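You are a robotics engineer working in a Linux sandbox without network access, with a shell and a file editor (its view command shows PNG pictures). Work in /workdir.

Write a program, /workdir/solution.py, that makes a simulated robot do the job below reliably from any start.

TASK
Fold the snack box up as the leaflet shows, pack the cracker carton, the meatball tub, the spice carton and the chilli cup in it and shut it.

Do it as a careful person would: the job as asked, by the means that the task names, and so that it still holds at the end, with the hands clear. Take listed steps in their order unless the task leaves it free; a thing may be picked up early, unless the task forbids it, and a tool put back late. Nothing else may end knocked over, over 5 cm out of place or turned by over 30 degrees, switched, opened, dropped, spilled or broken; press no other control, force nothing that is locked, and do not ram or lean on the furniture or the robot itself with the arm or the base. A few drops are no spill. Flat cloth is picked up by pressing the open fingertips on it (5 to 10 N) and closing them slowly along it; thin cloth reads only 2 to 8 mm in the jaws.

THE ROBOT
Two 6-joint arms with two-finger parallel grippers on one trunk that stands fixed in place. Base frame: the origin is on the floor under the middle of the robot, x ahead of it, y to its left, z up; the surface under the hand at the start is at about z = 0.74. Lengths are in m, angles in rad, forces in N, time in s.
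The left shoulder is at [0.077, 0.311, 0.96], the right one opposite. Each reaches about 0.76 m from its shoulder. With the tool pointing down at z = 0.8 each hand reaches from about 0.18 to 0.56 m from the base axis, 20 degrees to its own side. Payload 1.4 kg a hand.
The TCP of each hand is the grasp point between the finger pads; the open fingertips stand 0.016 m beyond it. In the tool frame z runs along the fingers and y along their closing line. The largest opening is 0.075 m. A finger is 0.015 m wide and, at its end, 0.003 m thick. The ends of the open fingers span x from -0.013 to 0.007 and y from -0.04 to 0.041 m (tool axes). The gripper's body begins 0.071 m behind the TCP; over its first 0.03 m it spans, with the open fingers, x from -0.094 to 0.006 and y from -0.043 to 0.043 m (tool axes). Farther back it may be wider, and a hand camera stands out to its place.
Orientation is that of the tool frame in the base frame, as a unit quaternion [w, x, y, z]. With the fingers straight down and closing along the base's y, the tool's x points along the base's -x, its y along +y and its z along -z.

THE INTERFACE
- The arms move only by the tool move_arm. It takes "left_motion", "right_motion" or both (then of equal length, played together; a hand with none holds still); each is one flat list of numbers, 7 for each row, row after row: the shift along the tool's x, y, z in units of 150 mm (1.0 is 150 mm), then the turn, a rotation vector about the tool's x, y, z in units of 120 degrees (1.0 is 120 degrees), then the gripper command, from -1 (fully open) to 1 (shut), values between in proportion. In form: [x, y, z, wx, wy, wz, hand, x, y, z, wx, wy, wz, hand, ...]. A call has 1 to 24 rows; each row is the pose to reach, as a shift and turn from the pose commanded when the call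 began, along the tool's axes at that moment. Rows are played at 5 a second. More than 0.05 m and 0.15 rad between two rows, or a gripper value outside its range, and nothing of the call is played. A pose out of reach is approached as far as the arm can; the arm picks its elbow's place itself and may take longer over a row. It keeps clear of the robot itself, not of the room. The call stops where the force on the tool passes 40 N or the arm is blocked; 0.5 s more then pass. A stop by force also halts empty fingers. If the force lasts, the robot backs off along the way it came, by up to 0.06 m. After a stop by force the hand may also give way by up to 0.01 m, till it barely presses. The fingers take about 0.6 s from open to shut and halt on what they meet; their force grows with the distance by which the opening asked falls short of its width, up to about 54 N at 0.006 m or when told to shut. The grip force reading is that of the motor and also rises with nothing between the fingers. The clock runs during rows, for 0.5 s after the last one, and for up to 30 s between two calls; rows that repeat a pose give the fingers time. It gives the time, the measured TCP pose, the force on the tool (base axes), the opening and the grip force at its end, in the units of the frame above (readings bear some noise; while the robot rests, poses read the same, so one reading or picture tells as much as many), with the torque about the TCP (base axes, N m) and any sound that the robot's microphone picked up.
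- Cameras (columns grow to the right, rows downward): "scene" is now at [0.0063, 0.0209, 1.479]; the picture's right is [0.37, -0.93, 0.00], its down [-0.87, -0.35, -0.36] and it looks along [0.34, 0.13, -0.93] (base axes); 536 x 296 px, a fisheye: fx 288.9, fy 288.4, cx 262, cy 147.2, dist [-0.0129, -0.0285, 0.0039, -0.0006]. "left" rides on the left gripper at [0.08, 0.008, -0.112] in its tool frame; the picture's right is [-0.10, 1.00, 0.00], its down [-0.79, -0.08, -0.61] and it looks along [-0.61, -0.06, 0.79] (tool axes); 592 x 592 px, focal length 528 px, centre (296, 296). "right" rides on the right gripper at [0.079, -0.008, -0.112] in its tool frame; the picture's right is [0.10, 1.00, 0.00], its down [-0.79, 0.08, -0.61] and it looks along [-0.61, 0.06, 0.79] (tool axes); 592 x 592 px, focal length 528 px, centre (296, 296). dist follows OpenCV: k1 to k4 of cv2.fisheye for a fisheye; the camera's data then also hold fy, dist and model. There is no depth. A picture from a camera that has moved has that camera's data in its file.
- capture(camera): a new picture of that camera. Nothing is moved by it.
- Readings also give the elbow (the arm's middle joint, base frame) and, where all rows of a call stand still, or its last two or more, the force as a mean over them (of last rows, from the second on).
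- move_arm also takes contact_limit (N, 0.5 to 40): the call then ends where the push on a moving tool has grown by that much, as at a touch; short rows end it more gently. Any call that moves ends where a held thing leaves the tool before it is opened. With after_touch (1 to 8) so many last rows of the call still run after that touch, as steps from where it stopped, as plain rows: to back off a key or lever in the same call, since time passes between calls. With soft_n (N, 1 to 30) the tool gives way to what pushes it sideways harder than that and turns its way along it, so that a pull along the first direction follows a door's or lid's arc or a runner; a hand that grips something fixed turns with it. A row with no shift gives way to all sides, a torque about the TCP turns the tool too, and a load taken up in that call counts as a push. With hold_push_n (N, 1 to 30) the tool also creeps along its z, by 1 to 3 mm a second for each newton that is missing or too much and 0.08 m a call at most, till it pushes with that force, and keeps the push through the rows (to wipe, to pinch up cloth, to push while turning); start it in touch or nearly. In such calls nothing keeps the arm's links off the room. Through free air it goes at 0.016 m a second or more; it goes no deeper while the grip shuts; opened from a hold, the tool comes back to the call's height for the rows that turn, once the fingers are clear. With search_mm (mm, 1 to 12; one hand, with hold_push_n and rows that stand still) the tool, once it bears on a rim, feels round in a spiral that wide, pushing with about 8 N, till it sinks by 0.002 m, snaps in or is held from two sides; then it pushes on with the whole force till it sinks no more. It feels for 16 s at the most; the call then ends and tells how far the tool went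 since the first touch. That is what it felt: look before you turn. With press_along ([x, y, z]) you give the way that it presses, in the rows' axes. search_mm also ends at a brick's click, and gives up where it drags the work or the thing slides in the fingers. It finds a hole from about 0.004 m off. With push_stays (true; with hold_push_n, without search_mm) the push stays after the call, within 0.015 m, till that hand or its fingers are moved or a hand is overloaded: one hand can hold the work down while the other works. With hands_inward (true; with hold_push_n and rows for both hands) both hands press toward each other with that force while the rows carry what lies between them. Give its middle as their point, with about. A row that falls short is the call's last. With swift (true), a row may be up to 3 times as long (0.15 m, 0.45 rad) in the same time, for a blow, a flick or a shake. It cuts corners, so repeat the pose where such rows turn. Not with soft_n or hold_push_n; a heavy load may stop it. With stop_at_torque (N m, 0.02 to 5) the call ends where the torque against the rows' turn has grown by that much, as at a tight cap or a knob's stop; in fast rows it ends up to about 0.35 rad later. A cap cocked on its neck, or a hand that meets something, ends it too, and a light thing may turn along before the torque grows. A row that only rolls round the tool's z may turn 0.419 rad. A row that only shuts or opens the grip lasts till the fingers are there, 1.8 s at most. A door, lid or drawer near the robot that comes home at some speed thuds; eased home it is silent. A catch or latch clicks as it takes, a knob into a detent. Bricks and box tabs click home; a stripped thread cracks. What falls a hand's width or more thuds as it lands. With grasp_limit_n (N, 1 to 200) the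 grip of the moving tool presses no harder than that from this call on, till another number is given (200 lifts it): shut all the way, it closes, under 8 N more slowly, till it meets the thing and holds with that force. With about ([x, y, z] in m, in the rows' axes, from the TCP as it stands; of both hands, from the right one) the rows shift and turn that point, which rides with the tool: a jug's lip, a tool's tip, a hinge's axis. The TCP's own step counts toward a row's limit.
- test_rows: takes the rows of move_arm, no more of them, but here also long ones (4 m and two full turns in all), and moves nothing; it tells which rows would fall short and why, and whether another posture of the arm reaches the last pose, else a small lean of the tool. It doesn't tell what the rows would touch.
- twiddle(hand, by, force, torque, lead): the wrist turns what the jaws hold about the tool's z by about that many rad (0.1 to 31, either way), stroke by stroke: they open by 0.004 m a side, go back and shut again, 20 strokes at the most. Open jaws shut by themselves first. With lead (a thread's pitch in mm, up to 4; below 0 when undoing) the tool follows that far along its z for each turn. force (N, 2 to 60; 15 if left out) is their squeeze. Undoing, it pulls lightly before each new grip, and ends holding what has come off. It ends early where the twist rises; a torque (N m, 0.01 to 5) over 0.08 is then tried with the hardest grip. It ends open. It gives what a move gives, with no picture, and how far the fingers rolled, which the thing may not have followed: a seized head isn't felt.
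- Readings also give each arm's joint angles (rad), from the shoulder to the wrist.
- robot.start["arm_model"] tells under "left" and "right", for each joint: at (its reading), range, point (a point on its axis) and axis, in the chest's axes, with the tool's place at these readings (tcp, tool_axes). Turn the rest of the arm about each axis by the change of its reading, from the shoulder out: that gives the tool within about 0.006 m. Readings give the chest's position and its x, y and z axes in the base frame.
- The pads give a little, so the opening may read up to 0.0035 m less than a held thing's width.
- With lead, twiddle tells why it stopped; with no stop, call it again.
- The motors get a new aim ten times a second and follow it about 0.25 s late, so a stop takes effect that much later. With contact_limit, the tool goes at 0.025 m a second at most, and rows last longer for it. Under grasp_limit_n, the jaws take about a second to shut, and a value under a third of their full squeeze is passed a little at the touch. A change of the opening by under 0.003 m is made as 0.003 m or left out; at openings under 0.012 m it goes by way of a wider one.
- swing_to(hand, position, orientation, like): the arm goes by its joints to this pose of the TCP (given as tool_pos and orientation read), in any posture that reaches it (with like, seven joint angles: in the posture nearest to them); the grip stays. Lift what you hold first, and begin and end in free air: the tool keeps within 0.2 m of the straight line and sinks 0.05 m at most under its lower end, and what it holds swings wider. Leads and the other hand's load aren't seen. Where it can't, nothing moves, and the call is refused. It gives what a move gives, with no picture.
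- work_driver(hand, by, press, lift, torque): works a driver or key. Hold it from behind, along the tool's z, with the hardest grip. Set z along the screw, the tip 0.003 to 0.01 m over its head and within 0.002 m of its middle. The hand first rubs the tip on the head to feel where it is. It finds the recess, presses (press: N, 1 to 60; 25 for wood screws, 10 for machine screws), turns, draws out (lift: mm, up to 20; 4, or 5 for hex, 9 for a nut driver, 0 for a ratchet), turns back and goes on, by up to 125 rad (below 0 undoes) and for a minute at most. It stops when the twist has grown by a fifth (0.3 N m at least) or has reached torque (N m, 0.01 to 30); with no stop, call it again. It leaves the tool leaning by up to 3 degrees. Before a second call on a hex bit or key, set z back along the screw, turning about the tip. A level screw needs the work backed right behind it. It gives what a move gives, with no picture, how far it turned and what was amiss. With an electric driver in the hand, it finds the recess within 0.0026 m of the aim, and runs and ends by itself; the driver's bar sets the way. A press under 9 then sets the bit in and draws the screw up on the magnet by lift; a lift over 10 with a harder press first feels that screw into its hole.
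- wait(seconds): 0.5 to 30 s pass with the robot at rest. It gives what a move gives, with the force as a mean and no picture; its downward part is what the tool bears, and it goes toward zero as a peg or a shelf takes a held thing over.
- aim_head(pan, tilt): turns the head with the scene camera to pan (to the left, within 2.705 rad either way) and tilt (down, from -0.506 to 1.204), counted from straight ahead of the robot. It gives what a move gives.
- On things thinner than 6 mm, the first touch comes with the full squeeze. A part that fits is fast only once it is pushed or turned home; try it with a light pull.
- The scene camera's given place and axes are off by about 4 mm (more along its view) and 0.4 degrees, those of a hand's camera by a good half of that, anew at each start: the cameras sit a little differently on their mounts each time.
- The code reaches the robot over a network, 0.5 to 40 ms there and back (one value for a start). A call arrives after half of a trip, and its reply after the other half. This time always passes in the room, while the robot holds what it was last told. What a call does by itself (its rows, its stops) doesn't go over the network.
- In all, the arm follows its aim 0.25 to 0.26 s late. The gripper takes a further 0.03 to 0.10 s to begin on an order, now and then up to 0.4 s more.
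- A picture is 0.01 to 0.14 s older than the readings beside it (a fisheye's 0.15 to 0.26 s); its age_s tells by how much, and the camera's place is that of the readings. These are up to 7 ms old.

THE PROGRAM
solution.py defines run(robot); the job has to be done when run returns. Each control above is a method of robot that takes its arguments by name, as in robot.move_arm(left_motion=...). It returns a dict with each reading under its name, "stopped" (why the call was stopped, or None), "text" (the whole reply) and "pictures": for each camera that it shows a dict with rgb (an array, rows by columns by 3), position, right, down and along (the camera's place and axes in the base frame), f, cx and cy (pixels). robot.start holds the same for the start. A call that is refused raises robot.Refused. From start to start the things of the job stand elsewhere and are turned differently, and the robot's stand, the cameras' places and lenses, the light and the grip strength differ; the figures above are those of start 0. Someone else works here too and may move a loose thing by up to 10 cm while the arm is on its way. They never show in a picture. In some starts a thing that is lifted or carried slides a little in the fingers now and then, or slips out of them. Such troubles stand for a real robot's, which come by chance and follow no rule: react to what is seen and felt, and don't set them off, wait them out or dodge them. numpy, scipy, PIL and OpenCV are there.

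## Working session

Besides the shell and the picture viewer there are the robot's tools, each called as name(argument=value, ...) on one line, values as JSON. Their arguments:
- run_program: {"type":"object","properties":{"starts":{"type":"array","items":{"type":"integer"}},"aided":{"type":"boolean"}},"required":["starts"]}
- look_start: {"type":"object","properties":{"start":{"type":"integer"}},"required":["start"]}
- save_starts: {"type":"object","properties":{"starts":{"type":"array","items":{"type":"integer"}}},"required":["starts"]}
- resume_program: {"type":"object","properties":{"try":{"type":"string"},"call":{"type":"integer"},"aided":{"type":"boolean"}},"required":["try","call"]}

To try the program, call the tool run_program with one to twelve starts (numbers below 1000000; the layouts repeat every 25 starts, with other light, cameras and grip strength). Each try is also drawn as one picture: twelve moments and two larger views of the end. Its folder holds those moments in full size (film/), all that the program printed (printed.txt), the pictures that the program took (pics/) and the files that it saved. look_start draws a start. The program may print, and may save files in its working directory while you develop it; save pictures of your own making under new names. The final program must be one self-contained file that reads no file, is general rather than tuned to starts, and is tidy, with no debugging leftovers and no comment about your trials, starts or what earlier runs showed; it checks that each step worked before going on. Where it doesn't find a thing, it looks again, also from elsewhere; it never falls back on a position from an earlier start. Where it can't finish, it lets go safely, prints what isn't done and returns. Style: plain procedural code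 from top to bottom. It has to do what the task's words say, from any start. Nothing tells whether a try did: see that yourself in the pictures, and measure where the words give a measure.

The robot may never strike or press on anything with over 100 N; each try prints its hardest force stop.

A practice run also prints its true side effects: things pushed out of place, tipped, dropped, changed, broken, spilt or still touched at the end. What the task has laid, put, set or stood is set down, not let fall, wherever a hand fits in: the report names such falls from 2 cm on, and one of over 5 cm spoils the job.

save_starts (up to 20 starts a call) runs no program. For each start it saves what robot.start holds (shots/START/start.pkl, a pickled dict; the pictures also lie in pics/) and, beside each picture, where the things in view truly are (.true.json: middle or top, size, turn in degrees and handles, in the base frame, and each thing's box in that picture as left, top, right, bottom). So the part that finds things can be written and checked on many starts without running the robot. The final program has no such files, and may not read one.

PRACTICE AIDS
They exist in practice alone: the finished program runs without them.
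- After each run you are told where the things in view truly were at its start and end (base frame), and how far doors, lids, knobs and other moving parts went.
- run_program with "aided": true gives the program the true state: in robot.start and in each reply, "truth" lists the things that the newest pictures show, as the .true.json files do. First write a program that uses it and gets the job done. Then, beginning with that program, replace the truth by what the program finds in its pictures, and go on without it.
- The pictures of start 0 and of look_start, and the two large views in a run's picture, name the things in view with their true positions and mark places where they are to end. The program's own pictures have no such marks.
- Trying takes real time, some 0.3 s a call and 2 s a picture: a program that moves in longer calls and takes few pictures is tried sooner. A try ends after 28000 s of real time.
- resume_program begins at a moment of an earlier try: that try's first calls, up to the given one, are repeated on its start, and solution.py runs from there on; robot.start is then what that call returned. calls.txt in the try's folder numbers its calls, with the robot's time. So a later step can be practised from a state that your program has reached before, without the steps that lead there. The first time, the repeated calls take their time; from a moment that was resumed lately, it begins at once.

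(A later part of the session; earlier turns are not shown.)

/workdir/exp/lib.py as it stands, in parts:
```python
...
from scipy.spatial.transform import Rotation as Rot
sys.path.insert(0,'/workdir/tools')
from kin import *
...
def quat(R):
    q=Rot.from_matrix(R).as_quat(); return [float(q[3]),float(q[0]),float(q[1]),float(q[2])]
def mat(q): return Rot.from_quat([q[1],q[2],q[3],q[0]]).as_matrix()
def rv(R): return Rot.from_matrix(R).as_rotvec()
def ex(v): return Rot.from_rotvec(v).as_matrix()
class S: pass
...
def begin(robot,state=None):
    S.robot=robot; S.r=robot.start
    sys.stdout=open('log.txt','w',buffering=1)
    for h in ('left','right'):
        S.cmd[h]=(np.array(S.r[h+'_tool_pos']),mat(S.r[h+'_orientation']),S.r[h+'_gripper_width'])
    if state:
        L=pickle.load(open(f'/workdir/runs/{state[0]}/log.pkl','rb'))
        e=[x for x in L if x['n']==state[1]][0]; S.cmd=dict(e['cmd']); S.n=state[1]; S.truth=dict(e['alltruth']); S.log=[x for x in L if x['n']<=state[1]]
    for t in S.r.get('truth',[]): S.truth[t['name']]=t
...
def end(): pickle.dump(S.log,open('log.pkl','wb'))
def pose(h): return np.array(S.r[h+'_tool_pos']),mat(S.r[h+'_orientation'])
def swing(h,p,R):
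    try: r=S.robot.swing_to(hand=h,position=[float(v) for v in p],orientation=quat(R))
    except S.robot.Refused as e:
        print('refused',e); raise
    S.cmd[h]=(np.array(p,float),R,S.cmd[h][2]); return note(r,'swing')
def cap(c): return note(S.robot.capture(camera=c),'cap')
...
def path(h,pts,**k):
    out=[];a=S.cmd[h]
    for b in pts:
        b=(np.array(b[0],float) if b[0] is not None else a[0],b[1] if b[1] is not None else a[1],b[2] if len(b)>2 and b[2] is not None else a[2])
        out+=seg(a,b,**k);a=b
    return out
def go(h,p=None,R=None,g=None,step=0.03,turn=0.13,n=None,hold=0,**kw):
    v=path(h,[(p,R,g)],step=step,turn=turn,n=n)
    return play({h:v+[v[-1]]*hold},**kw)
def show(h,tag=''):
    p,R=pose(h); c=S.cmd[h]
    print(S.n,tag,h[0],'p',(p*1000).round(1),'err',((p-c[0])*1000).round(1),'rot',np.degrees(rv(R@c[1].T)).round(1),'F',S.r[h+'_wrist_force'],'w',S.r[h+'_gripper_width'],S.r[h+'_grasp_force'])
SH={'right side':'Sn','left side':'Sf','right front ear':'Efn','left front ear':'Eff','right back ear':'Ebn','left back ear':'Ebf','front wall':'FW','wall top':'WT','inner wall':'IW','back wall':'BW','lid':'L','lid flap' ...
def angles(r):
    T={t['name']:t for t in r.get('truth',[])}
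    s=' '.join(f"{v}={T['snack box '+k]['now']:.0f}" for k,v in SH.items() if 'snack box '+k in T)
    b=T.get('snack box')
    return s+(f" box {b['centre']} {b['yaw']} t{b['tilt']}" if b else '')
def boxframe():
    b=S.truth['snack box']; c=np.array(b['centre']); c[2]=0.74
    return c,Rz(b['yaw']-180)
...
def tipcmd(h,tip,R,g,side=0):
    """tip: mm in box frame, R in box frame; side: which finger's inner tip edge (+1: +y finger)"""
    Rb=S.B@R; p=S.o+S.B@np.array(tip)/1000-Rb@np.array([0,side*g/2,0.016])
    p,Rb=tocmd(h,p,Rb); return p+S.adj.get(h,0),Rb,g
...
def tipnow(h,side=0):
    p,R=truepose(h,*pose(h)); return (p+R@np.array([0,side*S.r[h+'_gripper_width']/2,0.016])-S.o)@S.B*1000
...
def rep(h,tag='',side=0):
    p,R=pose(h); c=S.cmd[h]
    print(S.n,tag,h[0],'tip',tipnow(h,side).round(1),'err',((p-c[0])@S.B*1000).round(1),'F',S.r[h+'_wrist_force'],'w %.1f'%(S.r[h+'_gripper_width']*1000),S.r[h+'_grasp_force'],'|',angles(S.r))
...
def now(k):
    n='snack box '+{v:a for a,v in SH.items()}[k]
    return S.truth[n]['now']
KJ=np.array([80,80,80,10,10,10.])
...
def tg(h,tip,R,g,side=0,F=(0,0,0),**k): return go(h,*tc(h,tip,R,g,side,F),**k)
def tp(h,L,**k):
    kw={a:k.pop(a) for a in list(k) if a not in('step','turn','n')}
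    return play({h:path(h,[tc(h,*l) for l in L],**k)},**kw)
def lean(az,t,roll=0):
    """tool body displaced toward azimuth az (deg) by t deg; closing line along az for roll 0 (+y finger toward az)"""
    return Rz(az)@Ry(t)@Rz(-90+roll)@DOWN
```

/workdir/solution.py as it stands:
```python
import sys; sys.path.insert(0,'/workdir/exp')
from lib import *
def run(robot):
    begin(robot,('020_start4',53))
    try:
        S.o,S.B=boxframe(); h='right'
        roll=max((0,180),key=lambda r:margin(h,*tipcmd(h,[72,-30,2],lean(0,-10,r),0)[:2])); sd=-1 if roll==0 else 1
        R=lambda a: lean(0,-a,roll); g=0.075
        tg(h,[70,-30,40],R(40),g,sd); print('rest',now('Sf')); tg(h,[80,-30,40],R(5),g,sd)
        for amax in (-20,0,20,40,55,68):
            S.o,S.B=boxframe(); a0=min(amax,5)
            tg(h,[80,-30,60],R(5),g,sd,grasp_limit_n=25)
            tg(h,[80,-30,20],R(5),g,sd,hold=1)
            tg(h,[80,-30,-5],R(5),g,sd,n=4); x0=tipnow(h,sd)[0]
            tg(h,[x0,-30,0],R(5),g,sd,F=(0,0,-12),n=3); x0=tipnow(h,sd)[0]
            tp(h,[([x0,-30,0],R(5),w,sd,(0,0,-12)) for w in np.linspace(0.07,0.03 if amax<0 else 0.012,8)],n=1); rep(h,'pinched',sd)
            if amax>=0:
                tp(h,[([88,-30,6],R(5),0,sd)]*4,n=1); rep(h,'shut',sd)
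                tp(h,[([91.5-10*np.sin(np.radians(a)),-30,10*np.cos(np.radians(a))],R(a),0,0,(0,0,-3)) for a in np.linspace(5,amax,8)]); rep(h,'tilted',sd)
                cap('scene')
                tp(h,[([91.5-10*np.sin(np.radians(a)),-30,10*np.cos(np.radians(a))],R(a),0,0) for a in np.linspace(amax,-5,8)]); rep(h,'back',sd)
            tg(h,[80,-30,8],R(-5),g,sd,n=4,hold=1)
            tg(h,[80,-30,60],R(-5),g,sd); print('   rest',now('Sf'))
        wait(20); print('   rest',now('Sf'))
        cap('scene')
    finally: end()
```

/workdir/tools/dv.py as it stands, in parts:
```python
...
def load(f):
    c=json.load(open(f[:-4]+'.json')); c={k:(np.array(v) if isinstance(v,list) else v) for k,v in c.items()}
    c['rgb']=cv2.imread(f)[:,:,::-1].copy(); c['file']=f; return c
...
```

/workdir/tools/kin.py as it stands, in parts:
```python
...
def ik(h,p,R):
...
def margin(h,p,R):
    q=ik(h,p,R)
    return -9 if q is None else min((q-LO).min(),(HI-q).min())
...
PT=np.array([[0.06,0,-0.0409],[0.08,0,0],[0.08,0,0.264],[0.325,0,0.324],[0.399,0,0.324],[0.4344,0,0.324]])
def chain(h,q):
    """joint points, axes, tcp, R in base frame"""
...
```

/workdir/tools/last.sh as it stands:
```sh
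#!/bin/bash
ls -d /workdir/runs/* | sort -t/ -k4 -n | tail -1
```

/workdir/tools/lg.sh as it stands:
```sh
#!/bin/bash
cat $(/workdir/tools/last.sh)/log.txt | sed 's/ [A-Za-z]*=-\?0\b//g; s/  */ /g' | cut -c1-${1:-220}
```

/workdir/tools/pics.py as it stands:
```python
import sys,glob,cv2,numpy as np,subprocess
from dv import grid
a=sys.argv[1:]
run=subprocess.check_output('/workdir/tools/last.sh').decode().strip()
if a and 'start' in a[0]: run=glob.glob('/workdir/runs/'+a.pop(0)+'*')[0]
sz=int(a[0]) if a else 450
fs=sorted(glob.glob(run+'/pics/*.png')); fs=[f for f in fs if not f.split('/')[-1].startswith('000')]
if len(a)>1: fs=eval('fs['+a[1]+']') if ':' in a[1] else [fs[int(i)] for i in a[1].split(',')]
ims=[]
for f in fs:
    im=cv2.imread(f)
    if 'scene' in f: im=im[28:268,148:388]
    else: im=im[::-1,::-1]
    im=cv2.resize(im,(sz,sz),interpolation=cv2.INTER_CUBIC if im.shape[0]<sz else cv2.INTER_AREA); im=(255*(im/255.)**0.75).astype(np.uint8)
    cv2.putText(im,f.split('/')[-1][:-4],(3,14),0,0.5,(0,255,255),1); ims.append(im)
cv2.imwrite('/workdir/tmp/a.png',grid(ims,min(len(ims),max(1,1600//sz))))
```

```bash
cd /workdir; tools/lg.sh 200; cd tools; python3 pics.py 320
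```

```text
rest 22.0
60 pinched r tip [ 94.7 -25.1 5. ] err [43. 4.6 36. ] F [-0.2, -0.8, 12.3] w 35.5 16.7 | Sf=30 box [0.358, -0.197, 0.741] -180.0 t0
 rest 19.2
67 pinched r tip [ 93.4 -25.1 5.4] err [53.1 4.8 36.4] F [2.5, -1.4, 12.8] w 34.9 16.3 | Sf=28 box [0.347, -0.199, 0.741] -179.0 t0
68 shut r tip [100.2 -27.2 17.9] err [21.3 2.9 14.8] F [3.5, 0.3, 5.4] w 20.4 12.4 | Sf=39 box [0.342, -0.2, 0.742] -179.0 t0
69 tilted r tip [102.8 -29. 22.2] err [23.7 0.9 21.3] F [-1.3, -0.8, 7.6] w 14.1 21.7 | Sf=43 box [0.342, -0.2, 0.741] -179.0 t0
71 back r tip [103.5 -29.2 24.7] err [16.1 1.1 16. ] F [-2.9, -0.4, 4.9] w 11.4 25.4 | Sf=44 box [0.341, -0.2, 0.741] -179.0 t0
 rest 19.9
78 pinched r tip [ 93.4 -25.4 5.1] err [51.5 4.2 33.1] F [5.1, 0.5, 11.9] w 35.8 14.8 | Sf=28 box [0.322, -0.202, 0.741] -178.0 t0
79 shut r tip [100.6 -28.3 16.7] err [22. 1.7 13.8] F [0.9, 0.0, 4.6] w 21.1 20.4 | Sf=37 box [0.317, -0.202, 0.741] -178.0 t0
80 tilted r tip [ 95.8 -27.6 21.7] err [27.3 3.8 25.8] F [-0.4, 1.2, 13.3] w 19.1 22.1 | Sf=53 box [0.317, -0.202, 0.741] -178.0 t0
82 back r tip [104.9 -29. 23.5] err [17.7 1.5 14.9] F [-2.4, -0.9, 5.9] w 12.2 24.8 | Sf=42 box [0.317, -0.202, 0.741] -178.0 t0
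 rest 20.5
89 pinched r tip [ 93.6 -25.2 5.4] err [50.8 4.2 30.5] F [4.3, -0.4, 12.7] w 35.5 19.3 | Sf=29 box [0.298, -0.204, 0.741] -177.0 t0
90 shut r tip [101.8 -26.2 17.4] err [23.5 3.9 14.7] F [5.0, 0.7, 3.3] w 21.9 14.9 | Sf=40 box [0.295, -0.205, 0.741] -177.0 t0
91 tilted r tip [102.6 -26.2 26.5] err [33. 6. 37.] F [0.1, -0.6, 11.6] w 17.3 23.9 | Sf=64 box [0.304, -0.204, 0.741] -177.0 t0
93 back r tip [107.3 -28.7 19.4] err [15.4 1.7 10.5] F [-5.5, -1.3, 3.6] w 2.2 0.6 | Sf=22 box [0.276, -0.205, 0.742] -177.0 t0
 rest 23.9
100 pinched r tip [ 92.3 -24.7 5.7] err [46.8 5.3 25.7] F [4.4, -0.4, 15.5] w 36.2 20.6 | Sf=33 box [0.251, -0.206, 0.742] -178.0 t0
101 shut r tip [100.2 -25.7 15.8] err [22.9 4.4 13.2] F [2.0, -0.9, 7.0] w 24.0 18.0 | Sf=43 box [0.25, -0.206, 0.741] -178.0 t0
 >> 102 right hand out of reach, approached as far as the arm can: row 8 (row 8: the arm would meet the robot's body; short by 0.005 m and 0.157 rad)
102 tilted r tip [ 95.1 -27.8 21.1] err [21.9 4.5 28.2] F [-2.5, -2.1, 4.2] w 2.9 22.8 | Sf=139 Eff=-3 Ebf=-3 box [0.285, -0.206, 0.741] -178.0 t0
104 back r tip [131.8 -27. 33.1] err [40.6 3. 23.4] F [0.4, 0.4, 13.3] w 2.2 24.8 | Sf=86 Eff=-1 Ebf=-1 box [0.296, -0.204, 0.741] -179.0 t0
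 rest 72.0
111 pinched r tip [ 87.7 -26.4 1.3] err [32.8 2.3 17.9] F [2.0, 1.1, 12.8] w 12.2 0.0 | Sf=74 Eff=-1 Ebf=-1 box [0.279, -0.206, 0.741] -177.0 t0
112 shut r tip [ 90. -27.8 3.3] err [ 5. 1.5 -4.9] F [-1.7, -0.6, 0.1] w 2.4 27.3 | Sf=87 Eff=-1 Ebf=-1 box [0.28, -0.207, 0.742] -177.0 t0
 >> 113 right hand out of reach, approached as far as the arm can: row 14 (row 14: the arm would meet the robot's body; short by 0.002 m and 0.052 rad)
113 tilted r tip [ 79.6 -30.9 3.4] err [16. 3.5 23. ] F [-2.5, 4.9, 20.5] w 19.1 26.7 | Sf=119 Eff=-1 Ebf=-1 box [0.272, -0.211, 0.741] -176.0 t0
115 back r tip [ 98.4 -26.5 7.2] err [ 9.1 2.5 -7.5] F [-6.4, -2.3, 1.3] w 2.5 22.4 | Sf=69 Eff=-1 Ebf=-1 BW=1 box [0.286, -0.204, 0.743] -177.0 t1
 rest 69.2
 rest 69.2
```

View /workdir/tmp/a.png

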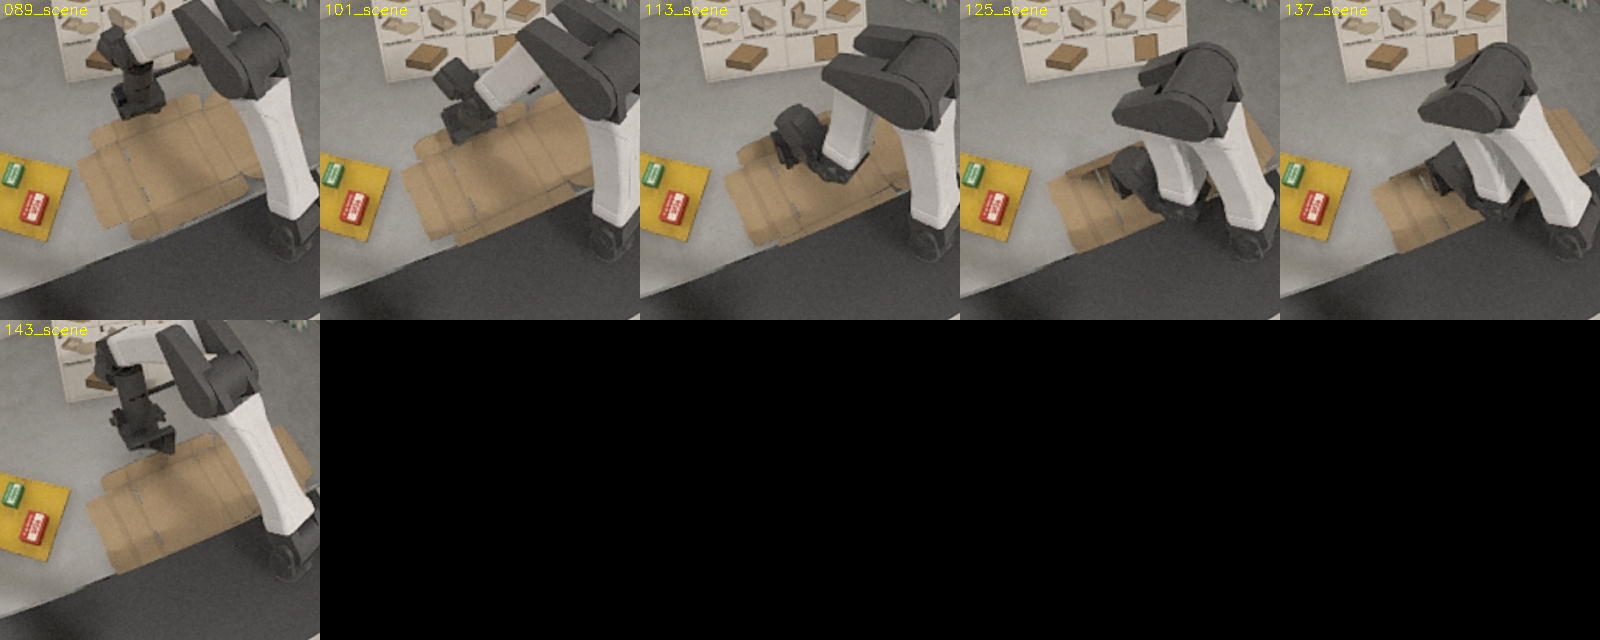

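```bash
cd /workdir
cat >> exp/lib.py <<'EOF'
def bestroll(h,tips,az,t,rolls):
    return max(rolls,key=lambda r:min(margin(h,*tipcmd(h,p,lean(az,t,r),0)[:2]) for p in tips))
def press(h,xy,R,g,Fd=15,z=2,sw=False,up=50):
    if sw: swing(h,*tipcmd(h,[*xy,up],R,g)[:2])
    tg(h,[*xy,up],R,g); tg(h,[*xy,z+14],R,g); tg(h,[*xy,z-8],R,g,n=4); t=tipnow(h)
    tg(h,[t[0],t[1],z-2],R,g,F=(0,0,-Fd),n=3); rep(h,'press')
EOF
cat > exp/e10.py <<'EOF'
import sys; sys.path.insert(0,'/workdir/exp')
from lib import *
def run(robot):
    begin(robot,('020_start4',53))
    try:
        S.o,S.B=boxframe(); h='right'
        roll=bestroll(h,[[72,-30,2]],0,-10,(0,180)); sd=-1 if roll==0 else 1
        R=lambda a: lean(0,-a,roll); g=0.075
        tg(h,[70,-30,40],R(40),g,sd); tg(h,[80,-30,60],R(5),g,sd); print('rest',now('Sf'))
        press('left',[-5,100],lean(100,30,90),0.06,sw=True)
        g=0
        for amax in (60,90,120,150,178):
            S.o,S.B=boxframe(); a0=now('Sf'); e=lambda a,r=49.7:np.array([91.5+r*np.cos(np.radians(a)),-10,1+r*np.sin(np.radians(a))])
            d=15
            tg(h,[e(a0)[0]+14,-10,75],R(5),g);tg(h,e(a0)+[14,0,-d],R(5),g)
            def pt(a):
                t=np.radians(a); f=3*np.array([-np.sin(t),0,np.cos(t)])-2*np.array([np.cos(t),0,np.sin(t)])*(a<80)
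                return (e(a)+[3,0,-d] if a<90 else e(a,35)+[3,0,0]),R(5),g,0,f
            L=[pt(a) for a in np.arange(a0,amax+1,10)]+[pt(amax)]
            tp(h,L,step=0.012); rep(h,amax)
            if amax>170: cap('scene'); tg(h,e(178,35),R(5),g,F=(0,0,-12)); rep(h,'pressed')
            tp(h,[pt(a)[:3] for a in np.arange(amax,50,-15)]+[(e(50)+[14,0,10],R(5),g)],step=0.02); tg(h,[140,-10,80],R(5),g); rep(h,'rest')
        for a in (60,40,20,0):
            tg(h,[60,-10,80],R(5),g);tg(h,[60,-10,35],R(5),g)
            tp(h,[(e(b,35)+[-3,0,0],R(5),g,0,2*np.array([np.sin(np.radians(b)),0,-np.cos(np.radians(b))])) for b in np.arange(100,a-1,-10)],step=0.012); rep(h,'back')
            tp(h,[(e(b,35)+[-3,0,0],R(5),g) for b in np.arange(a,111,10)],step=0.02); rep(h,'rest')
    finally: end()
EOF
cp exp/e10.py solution.py
```

```text
(no output)
```

resume_program(try="runs/020_start4", call=53, aided=true)

```text
start 4: the program crashed; ended at 139 s after 3 calls; force stops 0; side effects: none; picture: runs/022_start4/film.png
truly, at the start (base frame, m): snack box middle [0.392, -0.187, 0.741], turned -180.0 degrees; cracker carton middle [0.344, 0.103, 0.761], turned 144.0 degrees; snack box inside top [0.392, -0.189, 0.743], turned -180.0 degrees; meatball tub middle [0.513, 0.233, 0.762], turned 144.0 degrees; spice carton middle [0.437, 0.128, 0.76], turned 144.0 degrees; chilli cup middle [0.414, 0.225, 0.761], turned 144.0 degrees; snack box right front ear middle [0.275, -0.08, 0.741], turned to -0.0 degrees (shut 90.0, open 0.0); snack box right side middle [0.275, -0.187, 0.741], turned to 0.0 degrees (shut 90.0, open 0.0); goods board middle [0.426, 0.173, 0.746], turned 144.0 degrees; snack box front wall middle [0.391, -0.081, 0.741],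 turned to -0.0 degrees (shut 90.0, open 0.0); snack box wall top middle [0.391, -0.053, 0.741], turned to -0.0 degrees (shut 90.0, open 0.0); snack box inner wall middle [0.391, -0.025, 0.741], turned to -0.0 degrees (shut 90.0, open 0.0); snack box right back ear middle [0.276, -0.293, 0.741], turned to 0.0 degrees (shut 90.0, open 0.0); snack box back wall middle [0.392, -0.293, 0.741], turned to -0.0 degrees (shut 90.0, open 0.0); snack box left front ear middle [0.507, -0.079, 0.741], turned to -0.0 degrees (shut 90.0, open 0.0); snack box left side middle [0.508, -0.186, 0.741], turned to 0.0 degrees (shut 90.0, open 0.0)
truly, at the end (base frame, m): snack box middle [0.36, -0.197, 0.741], turned -180.0 degrees; cracker carton middle [0.344, 0.103, 0.761], turned 144.0 degrees; snack box inside top [0.36, -0.199, 0.743], turned -180.0 degrees; meatball tub middle [0.513, 0.233, 0.762], turned 144.0 degrees; spice carton middle [0.437, 0.128, 0.76], turned 144.0 degrees; chilli cup middle [0.414, 0.225, 0.761], turned 144.0 degrees; snack box left side middle [0.474, -0.196, 0.751], turned to 22.0 degrees (shut 90.0, open 0.0); snack box left back ear middle [0.475, -0.302, 0.751], turned to 0.0 degrees (shut 90.0, open 0.0); snack box left front ear middle [0.473, -0.089, 0.751], turned to 0.0 degrees (shut 90.0, open 0.0); snack box back wall middle [0.36, -0.303, 0.742], turned to 0.0 degrees (shut 90.0, open 0.0); snack box leaflet middle [0.692, -0.283, 0.873], turned -102.0 degrees; snack box front wall middle [0.359, -0.091, 0.742], turned to 0.0 degrees (shut 90.0, open 0.0); snack box left lid wing middle [0.467, -0.407, 0.742], turned to 0.0 degrees (shut 90.0, open 0.0); snack box wall top middle [0.359, -0.063, 0.742], turned to -0.0 degrees (shut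 90.0, open 0.0); snack box inner wall middle [0.358, -0.036, 0.742], turned to -0.0 degrees (shut 90.0, open 0.0); snack box lid middle [0.361, -0.404, 0.742], turned to -0.0 degrees (shut 90.0, open 0.0)
truly, parts that move: snack box right front ear turns from 90 (shut) to 0 (open) degrees: -0 at the start, -0 to -0 on the way, -0 at the end; snack box right side turns from 90 (shut) to 0 (open) degrees: 0 at the start, 0 to 0 on the way, 0 at the end; snack box front wall turns from 90 (shut) to 0 (open) degrees: -0 at the start, -0 to -0 on the way, 0 at the end; snack box wall top turns from 90 (shut) to 0 (open) degrees: -0 at the start, -0 to -0 on the way, -0 at the end; snack box inner wall turns from 90 (shut) to 0 (open) degrees: -0 at the start, -0 to -0 on the way, -0 at the end; snack box right back ear turns from 90 (shut) to 0 (open) degrees: 0 at the start, 0 to 0 on the way, 0 at the end; snack box back wall turns from 90 (shut) to 0 (open) degrees: -0 at the start, -0 to 0.1 on the way, 0 at the end; snack box left front ear turns from 90 (shut) to 0 (open) degrees: -0 at the start, -0 to -0 on the way, 0 at the end
Traceback (most recent call last):
  File "solution.py", line 10, in run
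    press('left',[-5,100],lean(100,30,90),0.06,sw=True)
    ~~~~~^^^^^^^^^^^^^^^^^^^^^^^^^^^^^^^^^^^^^^^^^^^^^^
  File "/workdir/exp/lib.py", line 127, in press
    if sw: swing(h,*tipcmd(h,[*xy,up],R,g)[:2])
           ~~~~~^^^^^^^^^^^^^^^^^^^^^^^^^^^^^^^
  File "/workdir/exp/lib.py", line 33, in swing
    try: r=S.robot.swing_to(hand=h,position=[float(v) for v in p],orientation=quat(R))
           ~~~~~~~~~~~~~~~~^^^^^^^^^^^^^^^^^^^^^^^^^^^^^^^^^^^^^^^^^^^^^^^^^^^^^^^^^^^
Refused: it found no way there; nothing moved
```

```bash
cd /workdir; tools/lg.sh 200
```

```text
rest 22.0
refused it found no way there; nothing moved
```

```bash
cd /workdir; cat > tools/guard.py <<'EOF'
import numpy as np,pickle
from kin import *
X=pickle.load(open('/workdir/tmp/guard.pkl','rb'))
LK=np.array([2]*9+[1,1,1,0]);FS=np.array([1,-1,1,-1]+[0]*9)
def segd(a,b,c,d):
    u=b-a;v=d-c;r=a-c;A=(u*u).sum(-1)+1e-12;E=(v*v).sum(-1)+1e-12;B=(u*v).sum(-1);C=(u*r).sum(-1);F=(v*r).sum(-1)
    s=np.clip((B*F-C*E)/np.maximum(A*E-B*B,1e-14),0,1);t=np.clip((B*s+F)/E,0,1);s=np.clip((B*t-C)/A,0,1)
    return np.linalg.norm(r+u*s[...,None]-v*t[...,None],axis=-1)
def caps(h,p,R,g):
    q=ik(h,p,R); P,A,p2,R2,F=chain(h,q); M=np.diag([1,1 if h=='left' else -1,1.])
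    T=np.array([np.c_[F[2][0]@M,F[2][1]+F[2][0]@PT[3]],np.c_[F[3][0]@M,F[3][1]+F[3][0]@PT[4]],np.c_[R@M,p]])[LK]
    E=X[:,:6].reshape(-1,2,3)/1000+np.array([0,1,0])*FS[:,None,None]*g/2
    return (np.einsum('kij,kej->kei',T[...,:3],E)+T[:,None,:,3])*1000
def armgap(L,R):
    a=caps('left',*L)[:,None];b=caps('right',*R)[None]
    return (segd(a[...,0,:],a[...,1,:],b[...,0,:],b[...,1,:])-X[:,6][:,None]-X[:,6][None]).min()
def bodygap(h,p,R,g):
    E=caps(h,p,R,g)[:-1];t=np.linspace(0,1,8)[:,None];P=E[:,None,0]*(1-t)+E[:,None,1]*t
    d=np.stack([P[...,0]-161,abs(P[...,1])-467,np.maximum(798-P[...,2],P[...,2]-859)],-1)
    a=np.linalg.norm(np.maximum(d,0),axis=-1)+np.minimum(d.max(-1),0)
    b=np.maximum(np.hypot(P[...,0]-67,abs(P[...,1])-300)-53,np.maximum(P[...,2]-978,880-P[...,2]))
    return (np.minimum(a,b)-X[:-1,6][:,None]).min()
EOF
cat > tools/dry.py <<'EOF'
"""kinematic dry run of solution.py: dry.py run call"""
import sys,os,re,runpy,pickle,traceback
sys.path[:0]=['/workdir/tools','/workdir/exp']
import lib
from lib import *
from guard import armgap,bodygap
src=open('/workdir/solution.py').read(); m=re.search(r"begin\(robot,\('(\w+)',(\d+)\)",src)
e=[x for x in pickle.load(open(f'/workdir/runs/{m[1]}/log.pkl','rb')) if x['n']==int(m[2])][0]
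class R:
    class Refused(Exception): pass
    def __init__(s): s.c=dict(e['cmd']); s.n=e['n']; s.start=s.rep(); s.n-=1
    def rep(s):
        r=dict(stopped=None,text='',truth=list(e['alltruth'].values()),pictures={},time_s=0); s.n+=1
        for h,(p,M,g) in s.c.items(): r.update({h+'_tool_pos':p,h+'_orientation':quat(M),h+'_gripper_width':max(g,0),h+'_grasp_force':0,h+'_wrist_force':[0,0,0]})
        return r
    def check(s,hs):
        for h in hs:
            q=ik(h,*s.c[h][:2])
            if q is None or margin(h,*s.c[h][:2])<0: return f'{h} unreachable {s.c[h][0]} q={q}'
            if bodygap(h,*s.c[h])<4: return f'{h} body {bodygap(h,*s.c[h]):.0f}'
        if armgap(s.c['left'],s.c['right'])<4: return f"arms {armgap(s.c['left'],s.c['right']):.0f}"
    def warn(s,w):
        if w: print('call',s.n+1,'line',[f.lineno for f in traceback.extract_stack() if f.filename.endswith('solution.py')],w,file=sys.stderr)
    def move_arm(s,**k):
        hs=[h for h in s.c if h+'_motion' in k]; c0=dict(s.c); W=[]
        for i in range(len(k[hs[0]+'_motion'])//7):
            for h in hs:
                r=np.array(k[h+'_motion'][7*i:7*i+7]); p,M,_=c0[h]; new=(p+M@r[:3]*0.15,M@ex(r[3:6]*np.radians(120)),(1-r[6])*0.0375)
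                w=rv(s.c[h][1].T@new[1]); f=3 if k.get('swift') else 1
                if np.linalg.norm(new[0]-s.c[h][0])>0.05*f or np.linalg.norm(w)>(0.419 if np.linalg.norm(w[:2])<1e-4 else 0.15*f): W.append(f'row {i} too long')
                s.c[h]=new
            try: w=s.check(hs)
            except TypeError: w='other unreachable'
            if w: W.append(f'row {i} {w}')
        s.warn(W and (W[0]+' .. '+W[-1] if len(W)>1 else W[0])); return s.rep()
    def swing_to(s,hand,position,orientation,**k):
        s.c[hand]=(np.array(position),mat(orientation),s.c[hand][2]); s.warn(s.check([hand])); return s.rep()
    def __getattr__(s,a): return lambda **k: s.rep()
os.makedirs('/workdir/tmp/dry',exist_ok=True); os.chdir('/workdir/tmp/dry')
runpy.run_path('/workdir/solution.py')['run'](R())
EOF
cat > go.sh <<'EOF'
#!/bin/bash
cd /workdir; cp exp/$1.py solution.py; python3 tools/dry.py 2>&1 | tail -${2:-15} | cut -c1-200
EOF
chmod +x go.sh
python3 - <<'EOF'
s=open('/workdir/exp/e10.py').read()
s=s.replace("lean(100,30,90)","lean(100,30,-90)").replace("tg(h,[70,-30,40],R(40),g,sd); tg(h,[80,-30,60],R(5),g,sd); print('rest',now('Sf'))","tg(h,[75,-30,0],R(40),g,sd);tg(h,[70,-30,40],R(40),g,sd); tg(h,[100,-30,70],R(5),g,sd); print('rest',now('Sf'));S.o,S.B=boxframe()")
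open('/workdir/exp/e10.py','w').write(s)
EOF
./go.sh e10
```

```text
call 90 line [24] row 0 arms -2 .. row 1 arms -3
call 91 line [25] row 0 arms -3 .. row 2 arms 3
call 92 line [26] row 4 arms 3 .. row 5 arms 1
call 93 line [24] row 0 arms 3 .. row 1 arms 0
call 94 line [24] row 0 arms -2 .. row 1 arms -3
call 95 line [25] row 0 arms -3 .. row 2 arms 3
call 96 line [26] row 6 arms 3 .. row 7 arms 1
call 97 line [24] row 0 arms 3 .. row 1 arms 0
call 98 line [24] row 0 arms -2 .. row 1 arms -3
call 99 line [25] row 0 arms -3 .. row 2 arms 3
call 100 line [26] row 8 arms 3 .. row 9 arms 1
call 101 line [24] row 0 arms 3 .. row 1 arms 0
call 102 line [24] row 0 arms -2 .. row 1 arms -3
call 103 line [25] row 0 arms -3 .. row 2 arms 3
call 104 line [26] row 10 arms 3 .. row 11 arms 1
```

```bash
cd /workdir; sed -i "s/press('left',\[-5,100\],lean(100,30,-90)/press('left',[-5,110],lean(110,40,-90)/" exp/e10.py; ./go.sh e10 8
```

```text
(no output)
```

resume_program(try="runs/020_start4", call=53, aided=true)

```text
start 4: the program ran to its end; ended at 215 s after 51 calls; force stops 0; side effects: snack box front is still touched; picture: runs/023_start4/film.png
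truly, at the start (base frame, m): snack box middle [0.392, -0.187, 0.741], turned -180.0 degrees; cracker carton middle [0.344, 0.103, 0.761], turned 144.0 degrees; snack box inside top [0.392, -0.189, 0.743], turned -180.0 degrees; meatball tub middle [0.513, 0.233, 0.762], turned 144.0 degrees; spice carton middle [0.437, 0.128, 0.76], turned 144.0 degrees; chilli cup middle [0.414, 0.225, 0.761], turned 144.0 degrees; snack box right front ear middle [0.275, -0.08, 0.741], turned to -0.0 degrees (shut 90.0, open 0.0); snack box right side middle [0.275, -0.187, 0.741], turned to 0.0 degrees (shut 90.0, open 0.0); goods board middle [0.426, 0.173, 0.746], turned 144.0 degrees; snack box front wall middle [0.391, -0.081, 0.741], turned to -0.0 degrees (shut 90.0, open 0.0); snack box wall top middle [0.391, -0.053, 0.741], turned to -0.0 degrees (shut 90.0, open 0.0); snack box inner wall middle [0.391, -0.025, 0.741], turned to -0.0 degrees (shut 90.0, open 0.0); snack box right back ear middle [0.276, -0.293, 0.741], turned to 0.0 degrees (shut 90.0, open 0.0); snack box back wall middle [0.392, -0.293, 0.741], turned to -0.0 degrees (shut 90.0, open 0.0); snack box left front ear middle [0.507, -0.079, 0.741], turned to -0.0 degrees (shut 90.0, open 0.0); snack box left side middle [0.508, -0.186, 0.741], turned to 0.0 degrees (shut 90.0, open 0.0)
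truly, at the end (base frame, m): snack box middle [0.382, -0.194, 0.742], turned 179.0 degrees; cracker carton middle [0.344, 0.103, 0.761], turned 144.0 degrees; snack box inside top [0.382, -0.195, 0.743], turned 179.0 degrees; snack box front wall middle [0.383, -0.087, 0.741], turned to -0.0 degrees (shut 90.0, open 0.0); snack box wall top middle [0.383, -0.06, 0.741], turned to 0.2 degrees (shut 90.0, open 0.0); snack box inner wall middle [0.384, -0.032, 0.742], turned to -0.0 degrees (shut 90.0, open 0.0); snack box left side middle [0.495, -0.195, 0.754], turned to 30.4 degrees (shut 90.0, open 0.0); snack box left back ear middle [0.493, -0.301, 0.754], turned to 0.0 degrees (shut 90.0, open 0.0); snack box right front ear middle [0.267, -0.085, 0.742], turned to 1.2 degrees (shut 90.0, open 0.0); snack box left front ear middle [0.496, -0.088, 0.754], turned to 0.0 degrees (shut 90.0, open 0.0); snack box back wall middle [0.381, -0.3, 0.742], turned to -0.0 degrees (shut 90.0, open 0.0); snack box right side middle [0.266, -0.192, 0.742], turned to 0.0 degrees (shut 90.0, open 0.0); snack box left lid wing middle [0.485, -0.405, 0.742], turned to 0.0 degrees (shut 90.0, open 0.0); snack box lid middle [0.38, -0.401, 0.741], turned to 0.0 degrees (shut 90.0, open 0.0); snack box right back ear middle [0.265, -0.298, 0.742], turned to 0.0 degrees (shut 90.0, open 0.0); snack box leaflet middle [0.692, -0.283, 0.873], turned -102.0 degrees
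truly, parts that move: snack box right front ear turns from 90 (shut) to 0 (open) degrees: -0 at the start, -0 to 1.2 on the way, 1.2 at the end; snack box right side turns from 90 (shut) to 0 (open) degrees: 0 at the start, 0 to 0 on the way, 0 at the end; snack box front wall turns from 90 (shut) to 0 (open) degrees: -0 at the start, -0 to -0 on the way, -0 at the end; snack box wall top turns from 90 (shut) to 0 (open) degrees: -0 at the start, -0 to 0.2 on the way, 0.2 at the end; snack box inner wall turns from 90 (shut) to 0 (open) degrees: -0 at the start, -0 to -0 on the way, -0 at the end; snack box right back ear turns from 90 (shut) to 0 (open) degrees: 0 at the start, 0 to 0 on the way, 0 at the end; snack box back wall turns from 90 (shut) to 0 (open) degrees: -0 at the start, -0.2 to 0.2 on the way, -0 at the end; snack box left front ear turns from 90 (shut) to 0 (open) degrees: -0 at the start, -0 to -0 on the way, 0 at the end
```

```bash
cd /workdir; tools/lg.sh 200
```

```text
rest 22.0
61 press l tip [ -6.6 104.8 2.9] err [ 52.9 -71. 75.6] F [-1.2, 1.9, 18.0] w 59.8 0.1 | Sf=22 box [0.384, -0.193, 0.742] 180.0 t0
64 60 r tip [ 88.6 -17.1 15.4] err [-0.6 -2.5 -6.5] F [3.1, 1.1, -1.8] w 0.0 22.4 | Sf=23 box [0.382, -0.193, 0.742] 180.0 t0
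66 rest r tip [135.3 -9.6 70.8] err [-4.5 0.5 -9.6] F [-1.2, 0.7, -2.6] w 0.0 22.2 | Sf=23 box [0.382, -0.193, 0.742] 180.0 t0
69 90 r tip [101.1 -8. 35.5] err [29.8 5.8 6.8] F [9.9, 2.0, -0.8] w 0.0 23.0 | Sf=84 box [0.382, -0.194, 0.741] 179.0 t0
71 rest r tip [134.9 -10.9 70.3] err [ -4.9 -0.7 -10.1] F [-0.3, 0.1, -2.6] w 0.0 22.3 | Sf=41 box [0.382, -0.194, 0.742] 179.0 t0
74 120 r tip [82.1 -8.8 33.5] err [29.2 5.3 12.3] F [7.3, 0.7, 2.0] w 0.0 23.2 | Sf=107 box [0.382, -0.194, 0.741] 179.0 t0
76 rest r tip [136.9 -10.9 70.9] err [-2.9 -0.7 -9.4] F [4.7, 2.0, -1.8] w 0.0 22.7 | Sf=53 box [0.382, -0.194, 0.742] 179.0 t0
79 150 r tip [82.8 -9. 24.8] err [36.5 3.8 17.5] F [6.5, 0.7, 2.5] w 0.0 22.7 | Sf=110 box [0.382, -0.194, 0.741] 179.0 t0
81 rest r tip [135.9 -10.7 71.9] err [-3.9 -0.5 -8.4] F [-2.8, 0.2, -2.9] w 0.0 22.3 | Sf=59 Efn=1 box [0.382, -0.194, 0.742] 179.0 t0
84 178 r tip [84.7 -7.5 15.6] err [32.7 3.2 22.7] F [2.6, -0.4, 6.8] w 0.0 22.3 | Sf=113 Efn=1 box [0.382, -0.194, 0.741] 179.0 t0
86 pressed r tip [85.5 -5.2 6.8] err [59.7 7.5 34.5] F [0.6, -1.6, 8.6] w 0.0 22.2 | Sf=116 Efn=1 box [0.382, -0.194, 0.741] 179.0 t0
88 rest r tip [135.8 -10.7 71.1] err [-4. -0.5 -9.2] F [-1.3, -0.3, -2.0] w 0.0 22.6 | Sf=65 Efn=1 box [0.382, -0.194, 0.742] 179.0 t0
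91 back r tip [115.5 -6.9 36.5] err [-1.9 1.1 4.2] F [-7.2, -2.0, 1.1] w 0.0 22.1 | Sf=52 Efn=1 box [0.382, -0.194, 0.742] 179.0 t0
92 rest r tip [ 74.7 -11.8 29.3] err [-1.7 -1.7 -4.8] F [4.2, 1.1, -1.5] w 0.0 22.2 | Sf=52 Efn=1 box [0.382, -0.194, 0.742] 179.0 t0
95 back r tip [122.1 -7.2 28.5] err [0.4 1.5 7. ] F [-3.9, -0.5, 0.6] w 0.0 22.1 | Sf=39 Efn=1 box [0.382, -0.194, 0.742] 179.0 t0
96 rest r tip [ 74.7 -12.2 29.5] err [-1.7 -2.2 -4.6] F [6.1, 1.8, -1.0] w 0.0 22.5 | Sf=51 Efn=1 box [0.382, -0.194, 0.741] 179.0 t0
99 back r tip [126.8 -6.8 19.5] err [ 4.8 2.7 11.3] F [-2.8, 0.1, 3.6] w 0.0 22.0 | Sf=26 Efn=1 box [0.382, -0.194, 0.741] 179.0 t0
100 rest r tip [ 74.9 -11.5 29. ] err [-1.5 -1.4 -5.1] F [4.6, 0.7, -1.3] w 0.0 22.1 | Sf=47 Efn=1 box [0.382, -0.194, 0.742] 179.0 t0
103 back r tip [128.5 -7.6 7.6] err [10.4 2.8 13.7] F [-3.2, -0.6, 5.0] w 0.0 22.4 | Sf=9 Efn=1 box [0.382, -0.194, 0.741] 179.0 t0
104 rest r tip [ 75. -12.2 29.5] err [-1.4 -2.1 -4.6] F [7.0, 2.5, -2.2] w 0.0 22.3 | Sf=30 Efn=1 box [0.382, -0.194, 0.742] 179.0 t0
```

```bash
cd /workdir; cat >> exp/lib.py <<'EOF'
S.dq={'left':np.zeros(6),'right':np.zeros(6)}
def qmeas(h): return ik(h,*pose(h))
def fk(h,q): return chain(h,q)[2:4]
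def sv(h,tip,R,g,side=0,it=1,gain=0.8,Fmax=20,**k):
    """servo: move with the joint offset, then update it from the error"""
    p,Rr,g=tipcmd(h,tip,R,g,side); q=ik(h,p,Rr); p0,R0=fk(h,q)
    for _ in range(it):
        p1,R1=fk(h,q+S.dq[h]); r=go(h,p+p1-p0,R1,g,**k)
        S.dq[h]=S.dq[h]+gain*(q-qmeas(h))
        F=np.linalg.norm(force(h,q,S.dq[h],side,g))
        if F>Fmax: S.dq[h]*=Fmax/F
    return r
def force(h,q,dq,side=0,g=0):
    P,AX,p,R,_=chain(h,q); pt=p+R@np.array([0,side*g/2,0.016]); J=np.cross(AX,pt-P); w=np.array([1,1,1,8,8,8.])
    return np.linalg.lstsq(J*w[:,None],KJ*dq*w,rcond=None)[0]
def fnow(h,side=0):
    q=qmeas(h); return force(h,q,ik(h,*S.cmd[h][:2])-q,side,S.r[h+'_gripper_width'])@S.B
def rep(h,tag='',side=0):
    print(S.n,tag,h[0],'tip',tipnow(h,side).round(1),'F',fnow(h,side).round(1),'w %.1f'%(S.r[h+'_gripper_width']*1000),S.r[h+'_grasp_force'],'|',angles(S.r))
EOF
cat > exp/e11.py <<'EOF'
import sys; sys.path.insert(0,'/workdir/exp')
from lib import *
def run(robot):
    begin(robot,('023_start4',88))
    try:
        S.o,S.B=boxframe(); h='right'
        roll=bestroll(h,[[72,-30,2]],0,-10,(0,180))
        R=lean(0,-5,roll); g=0
        e=lambda a,r=49.7:np.array([91.5+r*np.cos(np.radians(a)),-10,1+r*np.sin(np.radians(a))])
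        pt=lambda a:e(a,39)+[3*np.sin(np.radians(a)),0,1]
        for amax in (140,160,180):
            S.dq[h]*=0
            sv(h,[135,-10,70],R,g);sv(h,[130,-10,36],R,g)
            for a in range(70,amax+1,10):
                sv(h,pt(a),R,g,step=0.01,it=1 if a<amax else 3); 
                if a>=amax-20 or amax==140: rep(h,a)
            if amax==180: cap('scene')
            for a in range(amax,50,-10):
                sv(h,pt(a),R,g,step=0.006,gain=1)
                if amax==180: rep(h,a)
            S.dq[h]*=0; sv(h,[135,-10,70],R,g); rep(h,'rest')
    finally: end()
EOF
./go.sh e11 8
```

```text
(no output)
```

resume_program(try="runs/023_start4", call=88, aided=true)

```text
start 4: the program ran to its end; ended at 271 s after 80 calls; force stops 0; side effects: snack box inner is still touched; picture: runs/024_start4/film.png
truly, at the start (base frame, m): snack box middle [0.392, -0.187, 0.741], turned -180.0 degrees; cracker carton middle [0.344, 0.103, 0.761], turned 144.0 degrees; snack box inside top [0.392, -0.189, 0.743], turned -180.0 degrees; meatball tub middle [0.513, 0.233, 0.762], turned 144.0 degrees; spice carton middle [0.437, 0.128, 0.76], turned 144.0 degrees; chilli cup middle [0.414, 0.225, 0.761], turned 144.0 degrees; snack box right front ear middle [0.275, -0.08, 0.741], turned to -0.0 degrees (shut 90.0, open 0.0); snack box right side middle [0.275, -0.187, 0.741], turned to 0.0 degrees (shut 90.0, open 0.0); goods board middle [0.426, 0.173, 0.746], turned 144.0 degrees; snack box front wall middle [0.391, -0.081, 0.741], turned to -0.0 degrees (shut 90.0, open 0.0); snack box wall top middle [0.391, -0.053, 0.741], turned to -0.0 degrees (shut 90.0, open 0.0); snack box inner wall middle [0.391, -0.025, 0.741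], turned to -0.0 degrees (shut 90.0, open 0.0); snack box right back ear middle [0.276, -0.293, 0.741], turned to 0.0 degrees (shut 90.0, open 0.0); snack box back wall middle [0.392, -0.293, 0.741], turned to -0.0 degrees (shut 90.0, open 0.0); snack box left front ear middle [0.507, -0.079, 0.741], turned to -0.0 degrees (shut 90.0, open 0.0); snack box left side middle [0.508, -0.186, 0.741], turned to 0.0 degrees (shut 90.0, open 0.0)
truly, at the end (base frame, m): snack box middle [0.254, -0.135, 0.742], turned 141.0 degrees; cracker carton middle [0.344, 0.103, 0.761], turned 144.0 degrees; snack box inside top [0.252, -0.136, 0.743], turned 141.0 degrees; snack box left front ear middle [0.396, -0.113, 0.766], turned to -4.2 degrees (shut 90.0, open 0.0); snack box wall top middle [0.339, -0.031, 0.741], turned to -0.0 degrees (shut 90.0, open 0.0); snack box front wall middle [0.321, -0.053, 0.742], turned to 0.0 degrees (shut 90.0, open 0.0); snack box inner wall middle [0.356, -0.01, 0.741], turned to 0.0 degrees (shut 90.0, open 0.0); snack box left side middle [0.326, -0.194, 0.766], turned to 84.9 degrees (shut 90.0, open 0.0); snack box right front ear middle [0.232, 0.022, 0.742], turned to 0.6 degrees (shut 90.0, open 0.0); snack box leaflet middle [0.692, -0.283, 0.873], turned -102.0 degrees; snack box right side middle [0.164, -0.061, 0.742], turned to 0.0 degrees (shut 90.0, open 0.0); snack box left back ear middle [0.26, -0.277, 0.766], turned to -2.2 degrees (shut 90.0, open 0.0); snack box back wall middle [0.186, -0.217, 0.742], turned to 0.0 degrees (shut 90.0, open 0.0); goods board middle [0.426, 0.173, 0.746], turned 144.0 degrees; snack box lid middle [0.122, -0.295, 0.741], turned to -0.0 degrees (shut 90.0, open 0.0); snack box left lid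 wing middle [0.202, -0.365, 0.742], turned to 0.0 degrees (shut 90.0, open 0.0)
truly, parts that move: snack box right front ear turns from 90 (shut) to 0 (open) degrees: -0 at the start, -0 to 1.2 on the way, 0.6 at the end; snack box right side turns from 90 (shut) to 0 (open) degrees: 0 at the start, 0 to 0 on the way, 0 at the end; snack box front wall turns from 90 (shut) to 0 (open) degrees: -0 at the start, -0 to 0.6 on the way, 0 at the end; snack box wall top turns from 90 (shut) to 0 (open) degrees: -0 at the start, -0 to 0.2 on the way, -0 at the end; snack box inner wall turns from 90 (shut) to 0 (open) degrees: -0 at the start, -0 to -0 on the way, 0 at the end; snack box right back ear turns from 90 (shut) to 0 (open) degrees: 0 at the start, 0 to 0 on the way, 0 at the end; snack box back wall turns from 90 (shut) to 0 (open) degrees: -0 at the start, -1 to 0.2 on the way, 0 at the end; snack box left front ear turns from 90 (shut) to 0 (open) degrees: -0 at the start, -16.4 to -0 on the way, -4.2 at the end
```

```bash
cd /workdir; tools/lg.sh 200 | sed 's/box .*//'
```

```text
91 70 r tip [112.3 -11.9 36.2] F [-1.1 0.6 1.9] w 0.0 22.3 | Sf=73 Efn=1 
92 80 r tip [103.1 -11.8 39.3] F [-1.6 0.8 2.5] w 0.0 22.2 | Sf=83 Efn=1 
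93 90 r tip [ 96.3 -11.3 41.2] F [-2.1 1. 2.7] w 0.0 21.8 | Sf=91 Efn=1 BW=-1 
94 100 r tip [ 90.4 -10.7 41. ] F [-2. 1.3 2.5] w 0.0 22.1 | Sf=97 Efn=1 FW=1 BW=-1 
95 110 r tip [ 84.3 -10.3 40.2] F [-2.3 1.4 2.3] w 0.0 22.2 | Sf=104 Efn=1 FW=1 BW=-1 
96 120 r tip [ 80.8 -10.4 38.6] F [-2.7 1.6 1.7] w 0.0 22.3 | Sf=108 Efn=1 
97 130 r tip [ 74.9 -11.1 35.6] F [-3.4 1.8 1.1] w 0.0 22.3 | Sf=116 Efn=1 
100 140 r tip [65.2 -9. 29.9] F [-3.2 1.2 -2.7] w 0.0 21.9 | Sf=132 Efn=1 
110 rest r tip [134.3 -8.7 72.8] F [ 0.1 -0.3 -1. ] w 0.0 22.4 | Sf=76 Efn=1 
120 140 r tip [66.6 -9.8 31.4] F [-2.1 0.6 -1. ] w 0.0 22.2 | Sf=130 Efn=1 
121 150 r tip [64.9 -8.9 27. ] F [-2. 0.4 -2.9] w 0.0 22.3 | Sf=135 Efn=1 Eff=-1 Ebf=-1 
124 160 r tip [65.6 -7.7 21.4] F [-3.5 -0. -8.2] w 0.0 22.1 | Sf=138 Efn=1 Eff=-4 Ebf=-4 
136 rest r tip [133.2 -8.6 72.7] F [ 0.2 -0.2 -1.1] w 0.0 22.5 | Sf=82 Efn=1 Eff=-1 Ebf=-1 
148 160 r tip [67.2 -7.9 22.6] F [-2.5 0.1 -4. ] w 0.0 22.6 | Sf=137 Efn=1 Eff=-3 Ebf=-3 
149 170 r tip [66.8 -7.9 20.6] F [-2. -0.2 -8.4] w 0.0 22.4 | Sf=138 Efn=1 Eff=-4 Ebf=-4 
152 180 r tip [66.6 -7. 11.3] F [ -3.1 -1.1 -18. ] w 0.0 22.3 | Sf=142 Efn=1 Eff=-10 Ebf=-11 
154 180 r tip [65.7 -7. 10.1] F [ -3.6 -1.2 -20.2] w 0.0 22.4 | Sf=143 Efn=1 Eff=-14 Ebf=-14 
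155 170 r tip [65.3 -7.4 10. ] F [ -5.5 -0.6 -18.5] w 0.0 22.2 | Sf=144 Efn=1 Eff=-16 Ebf=-17 
 >> 156 stops so far: 1
 >> 156 stopped in row 2 (right hand): the arm was blocked; the commanded pose is now the measured one
STOP 156 stopped in row 2 (right hand): the arm was blocked; the commanded pose is now the measured one
156 160 r tip [84.3 -6.4 18.4] F [0. 0. 0.] w 0.0 22.3 | Sf=108 Efn=1 Eff=-2 Ebf=-2 
 >> 157 stops so far: 1
 >> 158 stops so far: 1
158 150 r tip [-73.2 -28.1 0.6] F [-0.4 -1.5 -3.7] w 0.0 23.0 | Sf=114 Efn=1 Eff=-4 Ebf=-2 
 >> 159 stops so far: 1
159 140 r tip [ 40.4 -15.2 9.6] F [ 2.5 -0.5 2.9] w 0.0 22.5 | Sf=85 Efn=1 Eff=-4 Ebf=-2 
 >> 160 stops so far: 1
160 130 r tip [ 68.9 -10.9 29.1] F [ 2.1 -0.2 4.3] w 0.0 22.4 | Sf=85 Efn=1 Eff=-4 Ebf=-2 
 >> 161 stops so far: 1
161 120 r tip [76.4 -9.9 36.5] F [ 1.9 -0.3 4.2] w 0.0 22.2 | Sf=85 Efn=1 Eff=-4 Ebf=-2 
 >> 162 stops so far: 1
162 110 r tip [82.2 -9.2 41.8] F [ 1.8 -0.7 3. ] w 0.0 22.0 | Sf=85 Efn=1 Eff=-4 Ebf=-2 
 >> 163 stops so far: 1
163 100 r tip [91.3 -8.4 46.2] F [ 2.1 -1.2 0.8] w 0.0 22.4 | Sf=85 Efn=1 Eff=-4 Ebf=-2 
 >> 164 stops so far: 1
164 90 r tip [ 92.6 -11.3 40. ] F [ 2.2 -1. 1.1] w 0.0 22.7 | Sf=85 Efn=1 Eff=-4 Ebf=-2 
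 >> 165 stops so far: 1
165 80 r tip [101.7 -9.7 40.2] F [ 2.3 -0.9 1. ] w 0.0 22.4 | Sf=85 Efn=1 Eff=-4 Ebf=-2 
 >> 166 stops so far: 1
166 70 r tip [107.6 -10. 38.4] F [ 2.3 -0.8 1. ] w 0.0 22.4 | Sf=85 Efn=1 Eff=-4 Ebf=-2 
 >> 167 stops so far: 1
167 60 r tip [112.8 -11.9 36.4] F [ 1.8 -0.8 1.2] w 0.0 22.4 | Sf=85 Efn=1 Eff=-4 Ebf=-2 
 >> 168 stops so far: 1
168 rest r tip [119.1 -10.7 61.1] F [ 1.6 -0.4 2. ] w 0.0 22.0 | Sf=85 Efn=1 Eff=-4 Ebf=-2 
```

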